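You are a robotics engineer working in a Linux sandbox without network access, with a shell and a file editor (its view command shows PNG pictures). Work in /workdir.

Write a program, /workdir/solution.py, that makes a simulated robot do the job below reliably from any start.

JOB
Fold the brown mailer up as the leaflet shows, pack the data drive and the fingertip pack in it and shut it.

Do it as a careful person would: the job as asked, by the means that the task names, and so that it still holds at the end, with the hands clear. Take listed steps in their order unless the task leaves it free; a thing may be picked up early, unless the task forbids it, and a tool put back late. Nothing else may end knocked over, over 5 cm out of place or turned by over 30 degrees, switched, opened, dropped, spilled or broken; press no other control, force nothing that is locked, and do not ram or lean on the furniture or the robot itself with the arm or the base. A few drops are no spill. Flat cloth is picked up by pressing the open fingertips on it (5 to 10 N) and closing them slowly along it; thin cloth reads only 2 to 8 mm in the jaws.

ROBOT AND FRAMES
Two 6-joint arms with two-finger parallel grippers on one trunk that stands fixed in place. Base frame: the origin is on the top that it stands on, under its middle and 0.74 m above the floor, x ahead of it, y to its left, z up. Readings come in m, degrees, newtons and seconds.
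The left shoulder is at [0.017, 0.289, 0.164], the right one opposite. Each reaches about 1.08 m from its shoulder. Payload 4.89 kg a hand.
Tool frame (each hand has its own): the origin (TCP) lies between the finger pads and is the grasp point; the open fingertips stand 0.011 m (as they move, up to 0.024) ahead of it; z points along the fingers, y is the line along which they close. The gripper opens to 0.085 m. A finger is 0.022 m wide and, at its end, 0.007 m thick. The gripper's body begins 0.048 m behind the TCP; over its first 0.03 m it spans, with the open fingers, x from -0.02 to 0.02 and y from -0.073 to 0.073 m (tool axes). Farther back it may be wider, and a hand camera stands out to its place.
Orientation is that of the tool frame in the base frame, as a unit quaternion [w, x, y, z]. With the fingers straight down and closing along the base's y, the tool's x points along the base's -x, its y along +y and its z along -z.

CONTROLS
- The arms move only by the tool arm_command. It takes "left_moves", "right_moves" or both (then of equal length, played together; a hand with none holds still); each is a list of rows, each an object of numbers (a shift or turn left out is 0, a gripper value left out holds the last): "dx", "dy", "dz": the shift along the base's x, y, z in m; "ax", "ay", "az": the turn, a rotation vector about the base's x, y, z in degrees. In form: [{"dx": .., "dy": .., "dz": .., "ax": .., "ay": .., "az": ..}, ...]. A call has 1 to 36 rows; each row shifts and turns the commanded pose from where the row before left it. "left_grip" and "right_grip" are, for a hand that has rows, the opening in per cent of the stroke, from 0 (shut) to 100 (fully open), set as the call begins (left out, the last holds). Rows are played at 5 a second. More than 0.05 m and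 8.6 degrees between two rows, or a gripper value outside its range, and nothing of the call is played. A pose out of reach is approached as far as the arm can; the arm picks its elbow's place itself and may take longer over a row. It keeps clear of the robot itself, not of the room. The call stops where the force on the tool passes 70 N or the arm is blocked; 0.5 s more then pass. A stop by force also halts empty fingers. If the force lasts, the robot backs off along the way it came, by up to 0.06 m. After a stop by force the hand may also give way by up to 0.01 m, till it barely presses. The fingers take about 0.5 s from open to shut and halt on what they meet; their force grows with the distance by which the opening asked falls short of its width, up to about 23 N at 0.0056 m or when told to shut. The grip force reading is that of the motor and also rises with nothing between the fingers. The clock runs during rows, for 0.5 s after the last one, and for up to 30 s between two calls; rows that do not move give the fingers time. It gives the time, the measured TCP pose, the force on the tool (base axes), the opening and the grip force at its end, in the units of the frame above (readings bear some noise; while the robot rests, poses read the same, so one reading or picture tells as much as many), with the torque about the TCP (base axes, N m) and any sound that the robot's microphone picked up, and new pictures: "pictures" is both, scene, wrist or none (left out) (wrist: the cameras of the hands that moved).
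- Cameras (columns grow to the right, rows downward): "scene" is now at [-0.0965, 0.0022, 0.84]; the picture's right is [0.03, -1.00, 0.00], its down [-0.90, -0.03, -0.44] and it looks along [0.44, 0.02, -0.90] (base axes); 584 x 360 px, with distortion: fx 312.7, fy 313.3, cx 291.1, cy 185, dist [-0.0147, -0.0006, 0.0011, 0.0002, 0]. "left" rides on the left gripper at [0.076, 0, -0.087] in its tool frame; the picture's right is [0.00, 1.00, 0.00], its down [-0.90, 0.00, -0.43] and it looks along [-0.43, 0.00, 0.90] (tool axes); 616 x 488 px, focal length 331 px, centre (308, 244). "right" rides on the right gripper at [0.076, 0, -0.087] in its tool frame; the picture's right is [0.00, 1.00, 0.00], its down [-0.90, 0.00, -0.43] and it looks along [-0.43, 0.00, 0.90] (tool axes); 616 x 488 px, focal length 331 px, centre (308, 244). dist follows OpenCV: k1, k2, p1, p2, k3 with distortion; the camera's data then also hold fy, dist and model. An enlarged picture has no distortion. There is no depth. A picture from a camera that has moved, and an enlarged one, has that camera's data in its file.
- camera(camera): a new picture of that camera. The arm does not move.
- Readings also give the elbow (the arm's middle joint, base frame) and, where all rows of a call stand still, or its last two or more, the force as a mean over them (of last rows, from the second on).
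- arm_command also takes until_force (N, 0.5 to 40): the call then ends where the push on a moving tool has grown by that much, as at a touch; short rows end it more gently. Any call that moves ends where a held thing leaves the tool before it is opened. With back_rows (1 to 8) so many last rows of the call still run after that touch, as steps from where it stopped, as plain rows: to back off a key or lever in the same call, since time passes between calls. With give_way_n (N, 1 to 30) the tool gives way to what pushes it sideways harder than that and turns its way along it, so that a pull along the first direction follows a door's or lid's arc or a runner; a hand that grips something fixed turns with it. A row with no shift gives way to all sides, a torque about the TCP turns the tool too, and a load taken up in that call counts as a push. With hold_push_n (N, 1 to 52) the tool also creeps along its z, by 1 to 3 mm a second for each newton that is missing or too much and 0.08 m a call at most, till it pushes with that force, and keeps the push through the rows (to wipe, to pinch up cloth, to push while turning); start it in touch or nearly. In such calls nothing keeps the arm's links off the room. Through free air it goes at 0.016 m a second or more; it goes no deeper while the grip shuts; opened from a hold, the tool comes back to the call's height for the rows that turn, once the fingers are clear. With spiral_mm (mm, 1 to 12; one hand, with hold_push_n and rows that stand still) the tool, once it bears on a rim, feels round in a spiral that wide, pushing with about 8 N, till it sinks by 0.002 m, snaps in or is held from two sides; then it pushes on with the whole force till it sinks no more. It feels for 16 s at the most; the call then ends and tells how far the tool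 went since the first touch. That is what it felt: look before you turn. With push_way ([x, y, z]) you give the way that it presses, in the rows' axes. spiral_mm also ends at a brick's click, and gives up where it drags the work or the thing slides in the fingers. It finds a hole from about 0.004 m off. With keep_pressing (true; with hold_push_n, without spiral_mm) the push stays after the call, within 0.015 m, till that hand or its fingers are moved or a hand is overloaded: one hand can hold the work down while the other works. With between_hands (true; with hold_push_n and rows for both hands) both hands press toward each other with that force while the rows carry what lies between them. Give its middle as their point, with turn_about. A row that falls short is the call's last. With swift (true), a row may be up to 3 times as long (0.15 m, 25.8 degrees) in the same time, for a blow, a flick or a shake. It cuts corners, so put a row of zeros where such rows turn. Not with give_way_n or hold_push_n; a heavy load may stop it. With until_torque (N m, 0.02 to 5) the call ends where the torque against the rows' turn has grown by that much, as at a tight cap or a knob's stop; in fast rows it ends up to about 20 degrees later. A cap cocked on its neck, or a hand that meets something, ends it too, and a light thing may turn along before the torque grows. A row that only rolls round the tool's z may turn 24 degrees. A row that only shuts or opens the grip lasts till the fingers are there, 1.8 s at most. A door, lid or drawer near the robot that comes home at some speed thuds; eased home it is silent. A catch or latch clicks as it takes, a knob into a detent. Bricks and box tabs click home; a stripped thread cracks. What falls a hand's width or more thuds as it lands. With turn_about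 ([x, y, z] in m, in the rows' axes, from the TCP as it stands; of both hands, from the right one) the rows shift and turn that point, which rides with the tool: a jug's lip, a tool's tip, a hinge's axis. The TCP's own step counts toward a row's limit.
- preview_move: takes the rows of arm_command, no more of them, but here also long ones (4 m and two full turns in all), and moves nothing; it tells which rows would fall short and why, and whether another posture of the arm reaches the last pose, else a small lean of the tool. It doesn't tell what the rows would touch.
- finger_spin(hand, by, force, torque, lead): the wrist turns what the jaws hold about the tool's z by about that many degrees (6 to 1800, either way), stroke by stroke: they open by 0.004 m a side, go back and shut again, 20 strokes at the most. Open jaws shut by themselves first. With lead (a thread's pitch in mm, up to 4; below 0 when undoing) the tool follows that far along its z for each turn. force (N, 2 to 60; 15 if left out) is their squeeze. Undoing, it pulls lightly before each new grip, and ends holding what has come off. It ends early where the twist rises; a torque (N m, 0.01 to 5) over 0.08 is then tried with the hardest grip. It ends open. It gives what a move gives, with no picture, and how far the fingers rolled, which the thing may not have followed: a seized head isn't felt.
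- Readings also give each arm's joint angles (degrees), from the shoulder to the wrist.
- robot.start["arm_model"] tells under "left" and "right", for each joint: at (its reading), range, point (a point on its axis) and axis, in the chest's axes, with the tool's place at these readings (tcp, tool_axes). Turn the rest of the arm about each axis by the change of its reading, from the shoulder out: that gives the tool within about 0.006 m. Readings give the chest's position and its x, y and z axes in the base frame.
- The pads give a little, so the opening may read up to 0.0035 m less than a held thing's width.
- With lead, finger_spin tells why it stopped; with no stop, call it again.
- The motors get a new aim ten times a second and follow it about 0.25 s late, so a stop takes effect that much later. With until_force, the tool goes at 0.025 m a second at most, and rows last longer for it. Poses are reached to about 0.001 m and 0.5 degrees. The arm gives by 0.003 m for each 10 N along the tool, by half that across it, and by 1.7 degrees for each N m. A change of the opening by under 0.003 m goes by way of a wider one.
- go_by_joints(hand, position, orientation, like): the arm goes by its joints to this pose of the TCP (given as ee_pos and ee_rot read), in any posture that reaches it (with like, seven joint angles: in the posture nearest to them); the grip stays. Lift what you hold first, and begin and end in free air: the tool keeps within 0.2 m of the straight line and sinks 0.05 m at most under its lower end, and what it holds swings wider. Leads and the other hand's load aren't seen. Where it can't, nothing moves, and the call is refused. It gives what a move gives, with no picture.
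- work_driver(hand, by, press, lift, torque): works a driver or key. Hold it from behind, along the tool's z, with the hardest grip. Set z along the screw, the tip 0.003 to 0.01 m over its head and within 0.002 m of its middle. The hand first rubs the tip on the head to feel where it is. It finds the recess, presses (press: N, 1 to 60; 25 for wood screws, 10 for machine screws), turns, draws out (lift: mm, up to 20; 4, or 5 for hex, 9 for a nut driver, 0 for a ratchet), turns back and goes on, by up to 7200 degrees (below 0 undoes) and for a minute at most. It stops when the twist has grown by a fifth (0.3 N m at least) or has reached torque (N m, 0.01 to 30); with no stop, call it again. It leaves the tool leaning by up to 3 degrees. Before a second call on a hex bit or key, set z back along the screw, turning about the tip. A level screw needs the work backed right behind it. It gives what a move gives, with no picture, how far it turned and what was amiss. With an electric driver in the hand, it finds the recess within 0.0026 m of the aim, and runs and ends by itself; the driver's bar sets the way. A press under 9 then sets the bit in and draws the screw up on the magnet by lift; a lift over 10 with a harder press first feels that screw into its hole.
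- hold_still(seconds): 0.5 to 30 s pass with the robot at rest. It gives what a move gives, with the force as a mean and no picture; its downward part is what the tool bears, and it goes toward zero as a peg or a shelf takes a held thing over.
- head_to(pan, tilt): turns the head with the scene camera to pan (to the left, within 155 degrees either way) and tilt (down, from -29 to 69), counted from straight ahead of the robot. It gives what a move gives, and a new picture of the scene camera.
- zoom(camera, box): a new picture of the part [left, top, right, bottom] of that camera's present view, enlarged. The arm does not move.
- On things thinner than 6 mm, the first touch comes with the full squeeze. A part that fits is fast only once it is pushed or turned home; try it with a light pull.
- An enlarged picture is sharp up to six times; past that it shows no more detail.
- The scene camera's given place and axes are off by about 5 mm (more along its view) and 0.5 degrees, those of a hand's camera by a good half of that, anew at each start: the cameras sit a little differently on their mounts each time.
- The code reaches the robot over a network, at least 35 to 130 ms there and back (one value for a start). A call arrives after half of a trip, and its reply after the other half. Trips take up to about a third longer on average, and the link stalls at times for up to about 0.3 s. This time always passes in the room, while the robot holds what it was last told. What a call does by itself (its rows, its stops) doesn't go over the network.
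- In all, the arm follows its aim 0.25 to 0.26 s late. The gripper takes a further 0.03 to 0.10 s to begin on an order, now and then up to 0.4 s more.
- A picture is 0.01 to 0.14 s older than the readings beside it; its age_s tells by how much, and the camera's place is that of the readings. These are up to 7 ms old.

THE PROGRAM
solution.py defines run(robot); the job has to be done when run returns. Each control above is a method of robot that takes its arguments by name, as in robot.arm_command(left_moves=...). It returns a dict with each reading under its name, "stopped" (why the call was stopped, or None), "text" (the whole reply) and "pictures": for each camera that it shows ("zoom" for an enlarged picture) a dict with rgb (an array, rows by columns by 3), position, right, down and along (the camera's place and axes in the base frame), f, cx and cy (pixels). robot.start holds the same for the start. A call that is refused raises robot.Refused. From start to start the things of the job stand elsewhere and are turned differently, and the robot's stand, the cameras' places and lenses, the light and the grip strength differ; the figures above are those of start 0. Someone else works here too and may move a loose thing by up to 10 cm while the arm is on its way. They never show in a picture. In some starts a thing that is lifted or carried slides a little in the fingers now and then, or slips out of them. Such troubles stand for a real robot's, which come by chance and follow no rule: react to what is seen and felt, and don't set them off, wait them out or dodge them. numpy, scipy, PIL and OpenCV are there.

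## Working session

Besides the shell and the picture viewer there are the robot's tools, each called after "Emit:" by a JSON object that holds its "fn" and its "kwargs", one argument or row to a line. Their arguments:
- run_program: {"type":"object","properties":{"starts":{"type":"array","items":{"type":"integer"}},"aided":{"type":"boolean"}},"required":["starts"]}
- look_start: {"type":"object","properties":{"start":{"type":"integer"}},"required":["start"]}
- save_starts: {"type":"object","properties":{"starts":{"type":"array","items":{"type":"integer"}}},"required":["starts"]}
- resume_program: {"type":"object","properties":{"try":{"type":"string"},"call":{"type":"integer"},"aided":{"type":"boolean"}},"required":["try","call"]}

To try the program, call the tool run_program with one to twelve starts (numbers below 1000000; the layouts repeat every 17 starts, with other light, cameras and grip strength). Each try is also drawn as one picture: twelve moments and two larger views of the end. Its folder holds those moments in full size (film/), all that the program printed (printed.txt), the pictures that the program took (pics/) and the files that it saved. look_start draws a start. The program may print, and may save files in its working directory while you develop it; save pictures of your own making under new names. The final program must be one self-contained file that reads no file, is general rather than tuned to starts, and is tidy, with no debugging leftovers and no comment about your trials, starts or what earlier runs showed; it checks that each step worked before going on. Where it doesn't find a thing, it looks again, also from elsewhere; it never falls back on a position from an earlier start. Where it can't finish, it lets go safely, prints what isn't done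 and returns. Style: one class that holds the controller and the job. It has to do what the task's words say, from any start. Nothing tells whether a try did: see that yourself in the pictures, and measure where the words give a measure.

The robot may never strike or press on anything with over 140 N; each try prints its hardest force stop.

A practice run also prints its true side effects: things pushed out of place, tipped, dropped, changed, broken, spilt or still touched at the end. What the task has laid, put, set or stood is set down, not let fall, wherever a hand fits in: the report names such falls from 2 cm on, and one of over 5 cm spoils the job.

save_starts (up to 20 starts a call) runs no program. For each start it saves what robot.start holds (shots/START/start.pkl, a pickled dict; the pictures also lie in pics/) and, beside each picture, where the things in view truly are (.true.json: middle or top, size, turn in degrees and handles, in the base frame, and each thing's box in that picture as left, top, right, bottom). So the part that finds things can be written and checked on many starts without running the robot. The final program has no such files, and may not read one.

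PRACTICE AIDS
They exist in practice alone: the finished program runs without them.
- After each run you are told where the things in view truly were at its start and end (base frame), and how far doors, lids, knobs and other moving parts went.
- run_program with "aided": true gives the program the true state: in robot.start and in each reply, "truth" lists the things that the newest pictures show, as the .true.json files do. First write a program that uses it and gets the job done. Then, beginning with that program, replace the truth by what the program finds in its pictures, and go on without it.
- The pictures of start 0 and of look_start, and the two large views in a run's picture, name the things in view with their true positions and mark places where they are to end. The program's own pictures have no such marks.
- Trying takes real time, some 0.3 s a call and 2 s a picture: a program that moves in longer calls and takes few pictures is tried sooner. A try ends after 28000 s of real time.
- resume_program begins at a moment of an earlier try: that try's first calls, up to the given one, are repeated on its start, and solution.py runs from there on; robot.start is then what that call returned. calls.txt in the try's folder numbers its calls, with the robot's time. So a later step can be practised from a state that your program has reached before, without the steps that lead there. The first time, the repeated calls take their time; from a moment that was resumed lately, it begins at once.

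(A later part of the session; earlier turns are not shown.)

Emit:
{"fn": "run_program", "kwargs": {
  "starts": [17,18,19,20,21,22,23,24,25],
  "aided": true
}}

```text
start 17: the program ran to its end; ended at 22 s after 13 calls; force stops 0; side effects: none; picture: runs/034_start17/film.png
truly, at the start (base frame, m): brown mailer middle [0.309, -0.043, 0.002], turned 115.0 degrees; data drive middle [0.298, -0.397, 0.008], turned 86.0 degrees; brown mailer inside top [0.305, -0.045, 0.003], turned 115.0 degrees; fingertip pack middle [0.193, 0.295, 0.01], turned -58.0 degrees; brown mailer front wall middle [0.397, -0.001, 0.002], turned to 0.0 degrees (shut 90.0, open 0.0); brown mailer right front ear middle [0.338, 0.12, 0.002], turned to -0.0 degrees (shut 90.0, open 0.0); brown mailer left front ear middle [0.454, -0.124, 0.002], turned to -0.0 degrees (shut 90.0, open 0.0); brown mailer left inner wall middle [0.398, -0.232, 0.002], turned to 0.0 degrees (shut 90.0, open 0.0); brown mailer right outer wall middle [0.249, 0.083, 0.002], turned to 0.0 degrees (shut 90.0, open 0.0); brown mailer right wall top middle [0.234, 0.115, 0.002], turned to 0.0 degrees (shut 90.0, open 0.0)
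truly, at the end (base frame, m): brown mailer middle [0.309, -0.043, 0.002], turned 115.0 degrees; data drive middle [0.298, -0.397, 0.008], turned 86.0 degrees; brown mailer inside top [0.305, -0.045, 0.003], turned 115.0 degrees; fingertip pack middle [0.193, 0.295, 0.01], turned -58.0 degrees; brown mailer left inner wall middle [0.398, -0.232, 0.002], turned to 0.0 degrees (shut 90.0, open 0.0); brown mailer left wall top middle [0.383, -0.201, 0.002], turned to 0.0 degrees (shut 90.0, open 0.0); brown mailer left outer wall middle [0.368, -0.17, 0.002], turned to 0.0 degrees (shut 90.0, open 0.0); brown mailer left back ear middle [0.279, -0.206, 0.002], turned to 0.0 degrees (shut 90.0, open 0.0); brown mailer left front ear middle [0.454, -0.124, 0.002], turned to -0.0 degrees (shut 90.0, open 0.0); brown mailer left lid wing middle [0.183, -0.236, 0.002], turned to 0.0 degrees (shut 90.0, open 0.0); brown mailer right front ear middle [0.338, 0.12, 0.002], turned to -0.0 degrees (shut 90.0, open 0.0); brown mailer right inner wall middle [0.219, 0.146, 0.002], turned to 0.0 degrees (shut 90.0, open 0.0); brown mailer right wall top middle [0.234, 0.115, 0.002], turned to 0.0 degrees (shut 90.0, open 0.0); brown mailer right outer wall middle [0.249, 0.083, 0.002], turned to 0.0 degrees (shut 90.0, open 0.0)
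truly, parts that move: brown mailer front wall turns from 90 (shut) to 0 (open) degrees: 0 at the start, 0 to 0 on the way, 0 at the end; brown mailer right front ear turns from 90 (shut) to 0 (open) degrees: -0 at the start, -0 to -0 on the way, -0 at the end; brown mailer left front ear turns from 90 (shut) to 0 (open) degrees: -0 at the start, -0 to -0 on the way, -0 at the end; brown mailer left inner wall turns from 90 (shut) to 0 (open) degrees: 0 at the start, 0 to 0 on the way, 0 at the end; brown mailer right outer wall turns from 90 (shut) to 0 (open) degrees: 0 at the start, 0 to 0 on the way, 0 at the end; brown mailer right wall top turns from 90 (shut) to 0 (open) degrees: 0 at the start, 0 to 0 on the way, 0 at the end; brown mailer left wall top turns from 90 (shut) to 0 (open) degrees: 0 at the start, 0 to 0 on the way, 0 at the end; brown mailer left outer wall turns from 90 (shut) to 0 (open) degrees: 0 at the start, 0 to 0 on the way, 0 at the end
data drive [0.298, -0.397, 0.008] 86.0
fingertip pack [0.193, 0.295, 0.01] -58.0

start 18: the program ran to its end; ended at 22 s after 13 calls; force stops 0; side effects: none; picture: runs/034_start18/film.png
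truly, at the start (base frame, m): brown mailer middle [0.269, 0.108, 0.002], turned 76.0 degrees; data drive middle [0.294, -0.283, 0.008], turned 77.0 degrees; brown mailer inside top [0.265, 0.109, 0.003], turned 76.0 degrees; fingertip pack middle [0.216, 0.434, 0.01], turned -118.0 degrees; brown mailer front wall middle [0.364, 0.084, 0.002], turned to 0.0 degrees (shut 90.0, open 0.0); brown mailer left front ear middle [0.33, -0.046, 0.002], turned to -0.0 degrees (shut 90.0, open 0.0); brown mailer right front ear middle [0.396, 0.215, 0.002], turned to -0.0 degrees (shut 90.0, open 0.0); brown mailer left outer wall middle [0.235, -0.027, 0.002], turned to 0.0 degrees (shut 90.0, open 0.0); brown mailer left wall top middle [0.226, -0.061, 0.002], turned to 0.0 degrees (shut 90.0, open 0.0); brown mailer left inner wall middle [0.218, -0.094, 0.002], turned to 0.0 degrees (shut 90.0, open 0.0); brown mailer right outer wall middle [0.303, 0.244, 0.002], turned to 0.0 degrees (shut 90.0, open 0.0); brown mailer right wall top middle [0.312, 0.278, 0.002], turned to 0.0 degrees (shut 90.0, open 0.0); brown mailer back wall middle [0.174, 0.133, 0.002], turned to -0.0 degrees (shut 90.0, open 0.0); brown mailer left back ear middle [0.142, 0.002, 0.002], turned to 0.0 degrees (shut 90.0, open 0.0)
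truly, at the end (base frame, m): brown mailer middle [0.269, 0.108, 0.002], turned 76.0 degrees; data drive middle [0.294, -0.283, 0.008], turned 77.0 degrees; brown mailer inside top [0.265, 0.109, 0.003], turned 76.0 degrees; fingertip pack middle [0.216, 0.434, 0.01], turned -118.0 degrees; brown mailer right inner wall middle [0.32, 0.311, 0.002], turned to 0.0 degrees (shut 90.0, open 0.0); brown mailer right wall top middle [0.312, 0.278, 0.002], turned to 0.0 degrees (shut 90.0, open 0.0); brown mailer right front ear middle [0.396, 0.215, 0.002], turned to -0.0 degrees (shut 90.0, open 0.0); brown mailer right outer wall middle [0.303, 0.244, 0.002], turned to 0.0 degrees (shut 90.0, open 0.0); brown mailer right back ear middle [0.208, 0.263, 0.002], turned to 0.0 degrees (shut 90.0, open 0.0); brown mailer front wall middle [0.364, 0.084, 0.002], turned to 0.0 degrees (shut 90.0, open 0.0); brown mailer right lid wing middle [0.109, 0.273, 0.002], turned to 0.0 degrees (shut 90.0, open 0.0); brown mailer back wall middle [0.174, 0.133, 0.002], turned to -0.0 degrees (shut 90.0, open 0.0); brown mailer left front ear middle [0.33, -0.046, 0.002], turned to -0.0 degrees (shut 90.0, open 0.0); brown mailer left inner wall middle [0.218, -0.094, 0.002], turned to 0.0 degrees (shut 90.0, open 0.0)
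truly, parts that move: brown mailer front wall turns from 90 (shut) to 0 (open) degrees: 0 at the start, 0 to 0 on the way, 0 at the end; brown mailer left front ear turns from 90 (shut) to 0 (open) degrees: -0 at the start, -0 to -0 on the way, -0 at the end; brown mailer right front ear turns from 90 (shut) to 0 (open) degrees: -0 at the start, -0 to -0 on the way, -0 at the end; brown mailer left outer wall turns from 90 (shut) to 0 (open) degrees: 0 at the start, 0 to 0 on the way, 0 at the end; brown mailer left wall top turns from 90 (shut) to 0 (open) degrees: 0 at the start, 0 to 0 on the way, 0 at the end; brown mailer left inner wall turns from 90 (shut) to 0 (open) degrees: 0 at the start, 0 to 0 on the way, 0 at the end; brown mailer right outer wall turns from 90 (shut) to 0 (open) degrees: 0 at the start, 0 to 0 on the way, 0 at the end; brown mailer right wall top turns from 90 (shut) to 0 (open) degrees: 0 at the start, 0 to 0 on the way, 0 at the end
data drive [0.294, -0.283, 0.008] 77.0
fingertip pack [0.216, 0.434, 0.01] -118.0

start 19: the program ran to its end; ended at 22 s after 13 calls; force stops 0; side effects: none; picture: runs/034_start19/film.png
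truly, at the start (base frame, m): brown mailer middle [0.278, -0.135, 0.002], turned 64.0 degrees; brown mailer inside top [0.274, -0.133, 0.003], turned 64.0 degrees; fingertip pack middle [0.318, 0.262, 0.01], turned 113.0 degrees; brown mailer right front ear middle [0.424, -0.056, 0.002], turned to -0.0 degrees (shut 90.0, open 0.0); brown mailer right inner wall middle [0.369, 0.053, 0.002], turned to 0.0 degrees (shut 90.0, open 0.0); brown mailer right wall top middle [0.354, 0.022, 0.002], turned to 0.0 degrees (shut 90.0, open 0.0); brown mailer right outer wall middle [0.339, -0.009, 0.002], turned to 0.0 degrees (shut 90.0, open 0.0); brown mailer front wall middle [0.366, -0.178, 0.002], turned to 0.0 degrees (shut 90.0, open 0.0); brown mailer right back ear middle [0.25, 0.029, 0.002], turned to 0.0 degrees (shut 90.0, open 0.0); piece of cord middle [0.034, -0.684, 0.003]
truly, at the end (base frame, m): brown mailer middle [0.278, -0.135, 0.002], turned 64.0 degrees; data drive middle [0.295, -0.452, 0.008], turned 24.0 degrees; brown mailer inside top [0.274, -0.133, 0.003], turned 64.0 degrees; fingertip pack middle [0.318, 0.262, 0.01], turned 113.0 degrees; brown mailer left front ear middle [0.306, -0.298, 0.002], turned to -0.0 degrees (shut 90.0, open 0.0); brown mailer front wall middle [0.366, -0.178, 0.002], turned to 0.0 degrees (shut 90.0, open 0.0); brown mailer left wall top middle [0.202, -0.292, 0.002], turned to 0.0 degrees (shut 90.0, open 0.0); brown mailer left inner wall middle [0.187, -0.323, 0.002], turned to 0.0 degrees (shut 90.0, open 0.0); brown mailer left outer wall middle [0.217, -0.261, 0.002], turned to 0.0 degrees (shut 90.0, open 0.0); brown mailer left back ear middle [0.132, -0.214, 0.002], turned to 0.0 degrees (shut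 90.0, open 0.0); brown mailer right front ear middle [0.424, -0.056, 0.002], turned to -0.0 degrees (shut 90.0, open 0.0); brown mailer right inner wall middle [0.369, 0.053, 0.002], turned to 0.0 degrees (shut 90.0, open 0.0)
truly, parts that move: brown mailer right front ear turns from 90 (shut) to 0 (open) degrees: -0 at the start, -0 to -0 on the way, -0 at the end; brown mailer right inner wall turns from 90 (shut) to 0 (open) degrees: 0 at the start, 0 to 0 on the way, 0 at the end; brown mailer right wall top turns from 90 (shut) to 0 (open) degrees: 0 at the start, 0 to 0 on the way, 0 at the end; brown mailer right outer wall turns from 90 (shut) to 0 (open) degrees: 0 at the start, 0 to 0 on the way, 0 at the end; brown mailer front wall turns from 90 (shut) to 0 (open) degrees: 0 at the start, 0 to 0 on the way, 0 at the end; brown mailer right back ear turns from 90 (shut) to 0 (open) degrees: 0 at the start, 0 to 0 on the way, 0 at the end; brown mailer left front ear turns from 90 (shut) to 0 (open) degrees: -0 at the start, -0 to -0 on the way, -0 at the end; brown mailer left outer wall turns from 90 (shut) to 0 (open) degrees: 0 at the start, 0 to 0 on the way, 0 at the end
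data drive [0.295, -0.452, 0.008] 24.0
fingertip pack [0.318, 0.262, 0.01] 113.0

start 20: the program ran to its end; ended at 22 s after 13 calls; force stops 0; side effects: none; picture: runs/034_start20/film.png
truly, at the start (base frame, m): brown mailer middle [0.184, -0.084, 0.002], turned 80.0 degrees; data drive middle [0.236, -0.417, 0.008], turned 20.0 degrees; brown mailer inside top [0.18, -0.083, 0.003], turned 80.0 degrees; fingertip pack middle [0.13, 0.278, 0.01], turned 111.0 degrees; brown mailer right front ear middle [0.303, 0.032, 0.002], turned to -0.0 degrees (shut 90.0, open 0.0); brown mailer front wall middle [0.281, -0.101, 0.002], turned to 0.0 degrees (shut 90.0, open 0.0); brown mailer right wall top middle [0.215, 0.088, 0.002], turned to 0.0 degrees (shut 90.0, open 0.0); brown mailer right inner wall middle [0.221, 0.122, 0.002], turned to 0.0 degrees (shut 90.0, open 0.0); brown mailer right outer wall middle [0.209, 0.054, 0.002], turned to 0.0 degrees (shut 90.0, open 0.0)
truly, at the end (base frame, m): brown mailer middle [0.184, -0.084, 0.002], turned 80.0 degrees; data drive middle [0.236, -0.417, 0.008], turned 20.0 degrees; brown mailer inside top [0.18, -0.083, 0.003], turned 80.0 degrees; fingertip pack middle [0.13, 0.278, 0.01], turned 111.0 degrees; brown mailer left front ear middle [0.256, -0.233, 0.002], turned to -0.0 degrees (shut 90.0, open 0.0); brown mailer left inner wall middle [0.148, -0.29, 0.002], turned to 0.0 degrees (shut 90.0, open 0.0); brown mailer left wall top middle [0.154, -0.256, 0.002], turned to 0.0 degrees (shut 90.0, open 0.0); brown mailer left outer wall middle [0.16, -0.222, 0.002], turned to 0.0 degrees (shut 90.0, open 0.0); brown mailer front wall middle [0.281, -0.101, 0.002],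 turned to 0.0 degrees (shut 90.0, open 0.0); brown mailer right inner wall middle [0.221, 0.122, 0.002], turned to 0.0 degrees (shut 90.0, open 0.0)
truly, parts that move: brown mailer right front ear turns from 90 (shut) to 0 (open) degrees: -0 at the start, -0 to -0 on the way, -0 at the end; brown mailer front wall turns from 90 (shut) to 0 (open) degrees: 0 at the start, 0 to 0 on the way, 0 at the end; brown mailer right wall top turns from 90 (shut) to 0 (open) degrees: 0 at the start, 0 to 0 on the way, 0 at the end; brown mailer right inner wall turns from 90 (shut) to 0 (open) degrees: 0 at the start, 0 to 0 on the way, 0 at the end; brown mailer right outer wall turns from 90 (shut) to 0 (open) degrees: 0 at the start, 0 to 0 on the way, 0 at the end; brown mailer left front ear turns from 90 (shut) to 0 (open) degrees: -0 at the start, -0 to -0 on the way, -0 at the end; brown mailer left wall top turns from 90 (shut) to 0 (open) degrees: 0 at the start, 0 to 0 on the way, 0 at the end; brown mailer left outer wall turns from 90 (shut) to 0 (open) degrees: 0 at the start, 0 to 0 on the way, 0 at the end
data drive [0.236, -0.417, 0.008] 20.0
fingertip pack [0.13, 0.278, 0.01] 111.0

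start 21: the program ran to its end; ended at 22 s after 13 calls; force stops 0; side effects: none; picture: runs/034_start21/film.png
truly, at the start (base frame, m): brown mailer middle [0.297, 0.178, 0.002], turned 60.0 degrees; data drive middle [0.06, -0.16, 0.008], turned 110.0 degrees; brown mailer inside top [0.293, 0.18, 0.003], turned 60.0 degrees; fingertip pack middle [0.237, 0.571, 0.01], turned -157.0 degrees; brown mailer front wall middle [0.381, 0.129, 0.002], turned to 0.0 degrees (shut 90.0, open 0.0); brown mailer left front ear middle [0.313, 0.012, 0.002], turned to -0.0 degrees (shut 90.0, open 0.0); brown mailer right front ear middle [0.448, 0.246, 0.002], turned to -0.0 degrees (shut 90.0, open 0.0); brown mailer left outer wall middle [0.227, 0.056, 0.002], turned to 0.0 degrees (shut 90.0, open 0.0); brown mailer left wall top middle [0.209, 0.026, 0.002], turned to 0.0 degrees (shut 90.0, open 0.0); brown mailer left inner wall middle [0.192, -0.004, 0.002], turned to 0.0 degrees (shut 90.0, open 0.0); brown mailer right outer wall middle [0.367, 0.299, 0.002], turned to 0.0 degrees (shut 90.0, open 0.0); brown mailer right wall top middle [0.384, 0.329, 0.002], turned to 0.0 degrees (shut 90.0, open 0.0); brown mailer back wall middle [0.212, 0.227, 0.002], turned to -0.0 degrees (shut 90.0, open 0.0); brown mailer left back ear middle [0.146, 0.109, 0.002], turned to 0.0 degrees (shut 90.0, open 0.0); brown mailer right inner wall middle [0.401, 0.359, 0.002], turned to 0.0 degrees (shut 90.0, open 0.0); brown mailer right back ear middle [0.28, 0.343, 0.002], turned to 0.0 degrees (shut 90.0, open 0.0)
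truly, at the end (base frame, m): brown mailer middle [0.297, 0.178, 0.002], turned 60.0 degrees; data drive middle [0.06, -0.16, 0.008], turned 110.0 degrees; brown mailer inside top [0.293, 0.18, 0.003], turned 60.0 degrees; fingertip pack middle [0.237, 0.571, 0.01], turned -157.0 degrees; brown mailer right inner wall middle [0.401, 0.359, 0.002], turned to 0.0 degrees (shut 90.0, open 0.0); brown mailer right wall top middle [0.384, 0.329, 0.002], turned to 0.0 degrees (shut 90.0, open 0.0); brown mailer right outer wall middle [0.367, 0.299, 0.002], turned to 0.0 degrees (shut 90.0, open 0.0); brown mailer right back ear middle [0.28, 0.343, 0.002], turned to 0.0 degrees (shut 90.0, open 0.0); brown mailer right front ear middle [0.448, 0.246, 0.002], turned to -0.0 degrees (shut 90.0, open 0.0); brown mailer right lid wing middle [0.187, 0.38, 0.002], turned to 0.0 degrees (shut 90.0, open 0.0); brown mailer back wall middle [0.212, 0.227, 0.002], turned to -0.0 degrees (shut 90.0, open 0.0); brown mailer front wall middle [0.381, 0.129, 0.002], turned to 0.0 degrees (shut 90.0, open 0.0); brown mailer lid middle [0.128, 0.275, 0.002], turned to -0.0 degrees (shut 90.0, open 0.0)
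truly, parts that move: brown mailer front wall turns from 90 (shut) to 0 (open) degrees: 0 at the start, 0 to 0 on the way, 0 at the end; brown mailer left front ear turns from 90 (shut) to 0 (open) degrees: -0 at the start, -0 to -0 on the way, -0 at the end; brown mailer right front ear turns from 90 (shut) to 0 (open) degrees: -0 at the start, -0 to -0 on the way, -0 at the end; brown mailer left outer wall turns from 90 (shut) to 0 (open) degrees: 0 at the start, 0 to 0 on the way, 0 at the end; brown mailer left wall top turns from 90 (shut) to 0 (open) degrees: 0 at the start, 0 to 0 on the way, 0 at the end; brown mailer left inner wall turns from 90 (shut) to 0 (open) degrees: 0 at the start, 0 to 0 on the way, 0 at the end; brown mailer right outer wall turns from 90 (shut) to 0 (open) degrees: 0 at the start, 0 to 0 on the way, 0 at the end; brown mailer right wall top turns from 90 (shut) to 0 (open) degrees: 0 at the start, 0 to 0 on the way, 0 at the end
data drive [0.06, -0.16, 0.008] 110.0
fingertip pack [0.237, 0.571, 0.01] -157.0

start 22: the program ran to its end; ended at 22 s after 13 calls; force stops 0; side effects: none; picture: runs/034_start22/film.png
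truly, at the start (base frame, m): brown mailer middle [0.227, 0.051, 0.002], turned 108.0 degrees; data drive middle [0.226, -0.377, 0.008], turned 58.0 degrees; brown mailer inside top [0.223, 0.05, 0.003], turned 108.0 degrees; fingertip pack middle [0.207, 0.379, 0.01], turned 145.0 degrees; brown mailer left front ear middle [0.361, -0.048, 0.002], turned to -0.0 degrees (shut 90.0, open 0.0); brown mailer left inner wall middle [0.291, -0.148, 0.002], turned to 0.0 degrees (shut 90.0, open 0.0); brown mailer left wall top middle [0.281, -0.115, 0.002], turned to 0.0 degrees (shut 90.0, open 0.0); brown mailer left outer wall middle [0.27, -0.082, 0.002], turned to 0.0 degrees (shut 90.0, open 0.0); brown mailer front wall middle [0.32, 0.081, 0.002], turned to 0.0 degrees (shut 90.0, open 0.0)
truly, at the end (base frame, m): brown mailer middle [0.227, 0.051, 0.002], turned 108.0 degrees; data drive middle [0.226, -0.377, 0.008], turned 58.0 degrees; brown mailer inside top [0.223, 0.05, 0.003], turned 108.0 degrees; fingertip pack middle [0.207, 0.379, 0.01], turned 145.0 degrees; brown mailer right front ear middle [0.278, 0.209, 0.002], turned to -0.0 degrees (shut 90.0, open 0.0); brown mailer left inner wall middle [0.291, -0.148, 0.002], turned to 0.0 degrees (shut 90.0, open 0.0); brown mailer right inner wall middle [0.163, 0.25, 0.002], turned to 0.0 degrees (shut 90.0, open 0.0); brown mailer right wall top middle [0.174, 0.218, 0.002], turned to 0.0 degrees (shut 90.0, open 0.0); brown mailer left wall top middle [0.281, -0.115, 0.002], turned to 0.0 degrees (shut 90.0, open 0.0); brown mailer right outer wall middle [0.184, 0.184, 0.002], turned to 0.0 degrees (shut 90.0, open 0.0); brown mailer front wall middle [0.32, 0.081, 0.002], turned to 0.0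 degrees (shut 90.0, open 0.0); brown mailer left outer wall middle [0.27, -0.082, 0.002], turned to 0.0 degrees (shut 90.0, open 0.0); brown mailer left front ear middle [0.361, -0.048, 0.002], turned to -0.0 degrees (shut 90.0, open 0.0)
truly, parts that move: brown mailer left front ear turns from 90 (shut) to 0 (open) degrees: -0 at the start, -0 to -0 on the way, -0 at the end; brown mailer left inner wall turns from 90 (shut) to 0 (open) degrees: 0 at the start, 0 to 0 on the way, 0 at the end; brown mailer left wall top turns from 90 (shut) to 0 (open) degrees: 0 at the start, 0 to 0 on the way, 0 at the end; brown mailer left outer wall turns from 90 (shut) to 0 (open) degrees: 0 at the start, 0 to 0 on the way, 0 at the end; brown mailer front wall turns from 90 (shut) to 0 (open) degrees: 0 at the start, 0 to 0 on the way, 0 at the end; brown mailer right front ear turns from 90 (shut) to 0 (open) degrees: -0 at the start, -0 to -0 on the way, -0 at the end; brown mailer right wall top turns from 90 (shut) to 0 (open) degrees: 0 at the start, 0 to 0 on the way, 0 at the end; brown mailer right outer wall turns from 90 (shut) to 0 (open) degrees: 0 at the start, 0 to 0 on the way, 0 at the end
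data drive [0.226, -0.377, 0.008] 58.0
fingertip pack [0.207, 0.379, 0.01] 145.0

start 23: the program ran to its end; ended at 21 s after 13 calls; force stops 0; side effects: none; picture: runs/034_start23/film.png
truly, at the start (base frame, m): brown mailer middle [0.261, -0.047, 0.002], turned 70.0 degrees; brown mailer inside top [0.258, -0.045, 0.003], turned 70.0 degrees; fingertip pack middle [0.162, 0.283, 0.01], turned -114.0 degrees; brown mailer right front ear middle [0.399, 0.046, 0.002], turned to -0.0 degrees (shut 90.0, open 0.0); brown mailer right inner wall middle [0.334, 0.149, 0.002], turned to 0.0 degrees (shut 90.0, open 0.0); brown mailer right wall top middle [0.322, 0.117, 0.002], turned to 0.0 degrees (shut 90.0, open 0.0); brown mailer right outer wall middle [0.31, 0.085, 0.002], turned to 0.0 degrees (shut 90.0, open 0.0)
truly, at the end (base frame, m): brown mailer middle [0.261, -0.047, 0.002], turned 70.0 degrees; data drive middle [0.245, -0.449, 0.008], turned -172.0 degrees; brown mailer inside top [0.258, -0.045, 0.003], turned 70.0 degrees; fingertip pack middle [0.162, 0.283, 0.01], turned -114.0 degrees; brown mailer left front ear middle [0.305, -0.207, 0.002], turned to -0.0 degrees (shut 90.0, open 0.0); brown mailer right inner wall middle [0.334, 0.149, 0.002], turned to 0.0 degrees (shut 90.0, open 0.0); brown mailer left inner wall middle [0.189, -0.243, 0.002], turned to 0.0 degrees (shut 90.0, open 0.0); brown mailer left wall top middle [0.201, -0.211, 0.002], turned to 0.0 degrees (shut 90.0, open 0.0); brown mailer right wall top middle [0.322, 0.117, 0.002], turned to 0.0 degrees (shut 90.0, open 0.0); brown mailer left outer wall middle [0.213, -0.178, 0.002], turned to 0.0 degrees (shut 90.0, open 0.0);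 brown mailer front wall middle [0.353, -0.081, 0.002], turned to 0.0 degrees (shut 90.0, open 0.0); brown mailer right outer wall middle [0.31, 0.085, 0.002], turned to 0.0 degrees (shut 90.0, open 0.0); brown mailer right back ear middle [0.217, 0.113, 0.002], turned to 0.0 degrees (shut 90.0, open 0.0); brown mailer right front ear middle [0.399, 0.046, 0.002], turned to -0.0 degrees (shut 90.0, open 0.0)
truly, parts that move: brown mailer right front ear turns from 90 (shut) to 0 (open) degrees: -0 at the start, -0 to -0 on the way, -0 at the end; brown mailer right inner wall turns from 90 (shut) to 0 (open) degrees: 0 at the start, 0 to 0 on the way, 0 at the end; brown mailer right wall top turns from 90 (shut) to 0 (open) degrees: 0 at the start, 0 to 0 on the way, 0 at the end; brown mailer right outer wall turns from 90 (shut) to 0 (open) degrees: 0 at the start, 0 to 0 on the way, 0 at the end; brown mailer left front ear turns from 90 (shut) to 0 (open) degrees: -0 at the start, -0 to -0 on the way, -0 at the end; brown mailer front wall turns from 90 (shut) to 0 (open) degrees: 0 at the start, 0 to 0 on the way, 0 at the end; brown mailer left wall top turns from 90 (shut) to 0 (open) degrees: 0 at the start, 0 to 0 on the way, 0 at the end; brown mailer left inner wall turns from 90 (shut) to 0 (open) degrees: 0 at the start, 0 to 0 on the way, 0 at the end
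data drive [0.245, -0.449, 0.008] -172.0
fingertip pack [0.162, 0.283, 0.01] -114.0

start 24: the program ran to its end; ended at 21 s after 13 calls; force stops 0; side effects: none; picture: runs/034_start24/film.png
truly, at the start (base frame, m): brown mailer middle [0.25, 0.056, 0.002], turned 102.0 degrees; data drive middle [0.082, -0.269, 0.008], turned -84.0 degrees; brown mailer inside top [0.246, 0.055, 0.003], turned 102.0 degrees; fingertip pack middle [0.288, 0.357, 0.01], turned -80.0 degrees; brown mailer left front ear middle [0.373, -0.056, 0.002], turned to -0.0 degrees (shut 90.0, open 0.0); brown mailer front wall middle [0.346, 0.076, 0.002], turned to 0.0 degrees (shut 90.0, open 0.0); brown mailer left wall top middle [0.286, -0.115, 0.002], turned to 0.0 degrees (shut 90.0, open 0.0); brown mailer left outer wall middle [0.279, -0.081, 0.002], turned to 0.0 degrees (shut 90.0, open 0.0); brown mailer left inner wall middle [0.294, -0.148, 0.002], turned to 0.0 degrees (shut 90.0, open 0.0); brown mailer right front ear middle [0.317, 0.208, 0.002], turned to -0.0 degrees (shut 90.0, open 0.0)
truly, at the end (base frame, m): brown mailer middle [0.25, 0.056, 0.002], turned 102.0 degrees; data drive middle [0.082, -0.269, 0.008], turned -84.0 degrees; brown mailer inside top [0.246, 0.055, 0.003], turned 102.0 degrees; fingertip pack middle [0.288, 0.357, 0.01], turned -80.0 degrees; brown mailer right front ear middle [0.317, 0.208, 0.002], turned to -0.0 degrees (shut 90.0, open 0.0); brown mailer right inner wall middle [0.207, 0.261, 0.002], turned to 0.0 degrees (shut 90.0, open 0.0); brown mailer right wall top middle [0.214, 0.227, 0.002], turned to 0.0 degrees (shut 90.0, open 0.0); brown mailer left inner wall middle [0.294, -0.148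, 0.002], turned to 0.0 degrees (shut 90.0, open 0.0); brown mailer right outer wall middle [0.221, 0.193, 0.002], turned to 0.0 degrees (shut 90.0, open 0.0); brown mailer left wall top middle [0.286, -0.115, 0.002], turned to 0.0 degrees (shut 90.0, open 0.0); brown mailer front wall middle [0.346, 0.076, 0.002], turned to 0.0 degrees (shut 90.0, open 0.0); brown mailer left front ear middle [0.373, -0.056, 0.002], turned to -0.0 degrees (shut 90.0, open 0.0); brown mailer left outer wall middle [0.279, -0.081, 0.002], turned to 0.0 degrees (shut 90.0, open 0.0)
truly, parts that move: brown mailer left front ear turns from 90 (shut) to 0 (open) degrees: -0 at the start, -0 to -0 on the way, -0 at the end; brown mailer front wall turns from 90 (shut) to 0 (open) degrees: 0 at the start, 0 to 0 on the way, 0 at the end; brown mailer left wall top turns from 90 (shut) to 0 (open) degrees: 0 at the start, 0 to 0 on the way, 0 at the end; brown mailer left outer wall turns from 90 (shut) to 0 (open) degrees: 0 at the start, 0 to 0 on the way, 0 at the end; brown mailer left inner wall turns from 90 (shut) to 0 (open) degrees: 0 at the start, 0 to 0 on the way, 0 at the end; brown mailer right front ear turns from 90 (shut) to 0 (open) degrees: -0 at the start, -0 to -0 on the way, -0 at the end; brown mailer right inner wall turns from 90 (shut) to 0 (open) degrees: 0 at the start, 0 to 0 on the way, 0 at the end; brown mailer right wall top turns from 90 (shut) to 0 (open) degrees: 0 at the start, 0 to 0 on the way, 0 at the end
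data drive [0.082, -0.269, 0.008] -84.0
fingertip pack [0.288, 0.357, 0.01] -80.0

start 25: the program ran to its end; ended at 21 s after 13 calls; force stops 0; side effects: none; picture: runs/034_start25/film.png
truly, at the start (base frame, m): brown mailer middle [0.213, -0.011, 0.002], turned 72.0 degrees; data drive middle [0.203, -0.366, 0.008], turned -79.0 degrees; brown mailer inside top [0.209, -0.01, 0.003], turned 72.0 degrees; fingertip pack middle [0.166, 0.289, 0.01], turned 148.0 degrees; brown mailer right front ear middle [0.346, 0.088, 0.002], turned to -0.0 degrees (shut 90.0, open 0.0); brown mailer left front ear middle [0.264, -0.169, 0.002], turned to -0.0 degrees (shut 90.0, open 0.0); brown mailer front wall middle [0.306, -0.041, 0.002], turned to 0.0 degrees (shut 90.0, open 0.0); brown mailer right inner wall middle [0.276, 0.188, 0.002], turned to 0.0 degrees (shut 90.0, open 0.0); brown mailer right wall top middle [0.266, 0.155, 0.002], turned to 0.0 degrees (shut 90.0, open 0.0); brown mailer right outer wall middle [0.255, 0.122, 0.002], turned to 0.0 degrees (shut 90.0, open 0.0)
truly, at the end (base frame, m): brown mailer middle [0.213, -0.011, 0.002], turned 72.0 degrees; data drive middle [0.203, -0.366, 0.008], turned -79.0 degrees; brown mailer inside top [0.209, -0.01, 0.003], turned 72.0 degrees; fingertip pack middle [0.166, 0.289, 0.01], turned 148.0 degrees; brown mailer right inner wall middle [0.276, 0.188, 0.002], turned to 0.0 degrees (shut 90.0, open 0.0); brown mailer left front ear middle [0.264, -0.169, 0.002], turned to -0.0 degrees (shut 90.0, open 0.0); brown mailer right wall top middle [0.266, 0.155, 0.002], turned to 0.0 degrees (shut 90.0, open 0.0); brown mailer right front ear middle [0.346, 0.088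, 0.002], turned to -0.0 degrees (shut 90.0, open 0.0); brown mailer right outer wall middle [0.255, 0.122, 0.002], turned to 0.0 degrees (shut 90.0, open 0.0); brown mailer left inner wall middle [0.149, -0.211, 0.002], turned to 0.0 degrees (shut 90.0, open 0.0); brown mailer left wall top middle [0.16, -0.178, 0.002], turned to 0.0 degrees (shut 90.0, open 0.0); brown mailer left outer wall middle [0.17, -0.145, 0.002], turned to 0.0 degrees (shut 90.0, open 0.0); brown mailer right back ear middle [0.162, 0.147, 0.002], turned to 0.0 degrees (shut 90.0, open 0.0)
truly, parts that move: brown mailer right front ear turns from 90 (shut) to 0 (open) degrees: -0 at the start, -0 to -0 on the way, -0 at the end; brown mailer left front ear turns from 90 (shut) to 0 (open) degrees: -0 at the start, -0 to -0 on the way, -0 at the end; brown mailer front wall turns from 90 (shut) to 0 (open) degrees: 0 at the start, 0 to 0 on the way, 0 at the end; brown mailer right inner wall turns from 90 (shut) to 0 (open) degrees: 0 at the start, 0 to 0 on the way, 0 at the end; brown mailer right wall top turns from 90 (shut) to 0 (open) degrees: 0 at the start, 0 to 0 on the way, 0 at the end; brown mailer right outer wall turns from 90 (shut) to 0 (open) degrees: 0 at the start, 0 to 0 on the way, 0 at the end; brown mailer left inner wall turns from 90 (shut) to 0 (open) degrees: 0 at the start, 0 to 0 on the way, 0 at the end; brown mailer left wall top turns from 90 (shut) to 0 (open) degrees: 0 at the start, 0 to 0 on the way, 0 at the end
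data drive [0.203, -0.366, 0.008] -79.0
fingertip pack [0.166, 0.289, 0.01] 148.0
```

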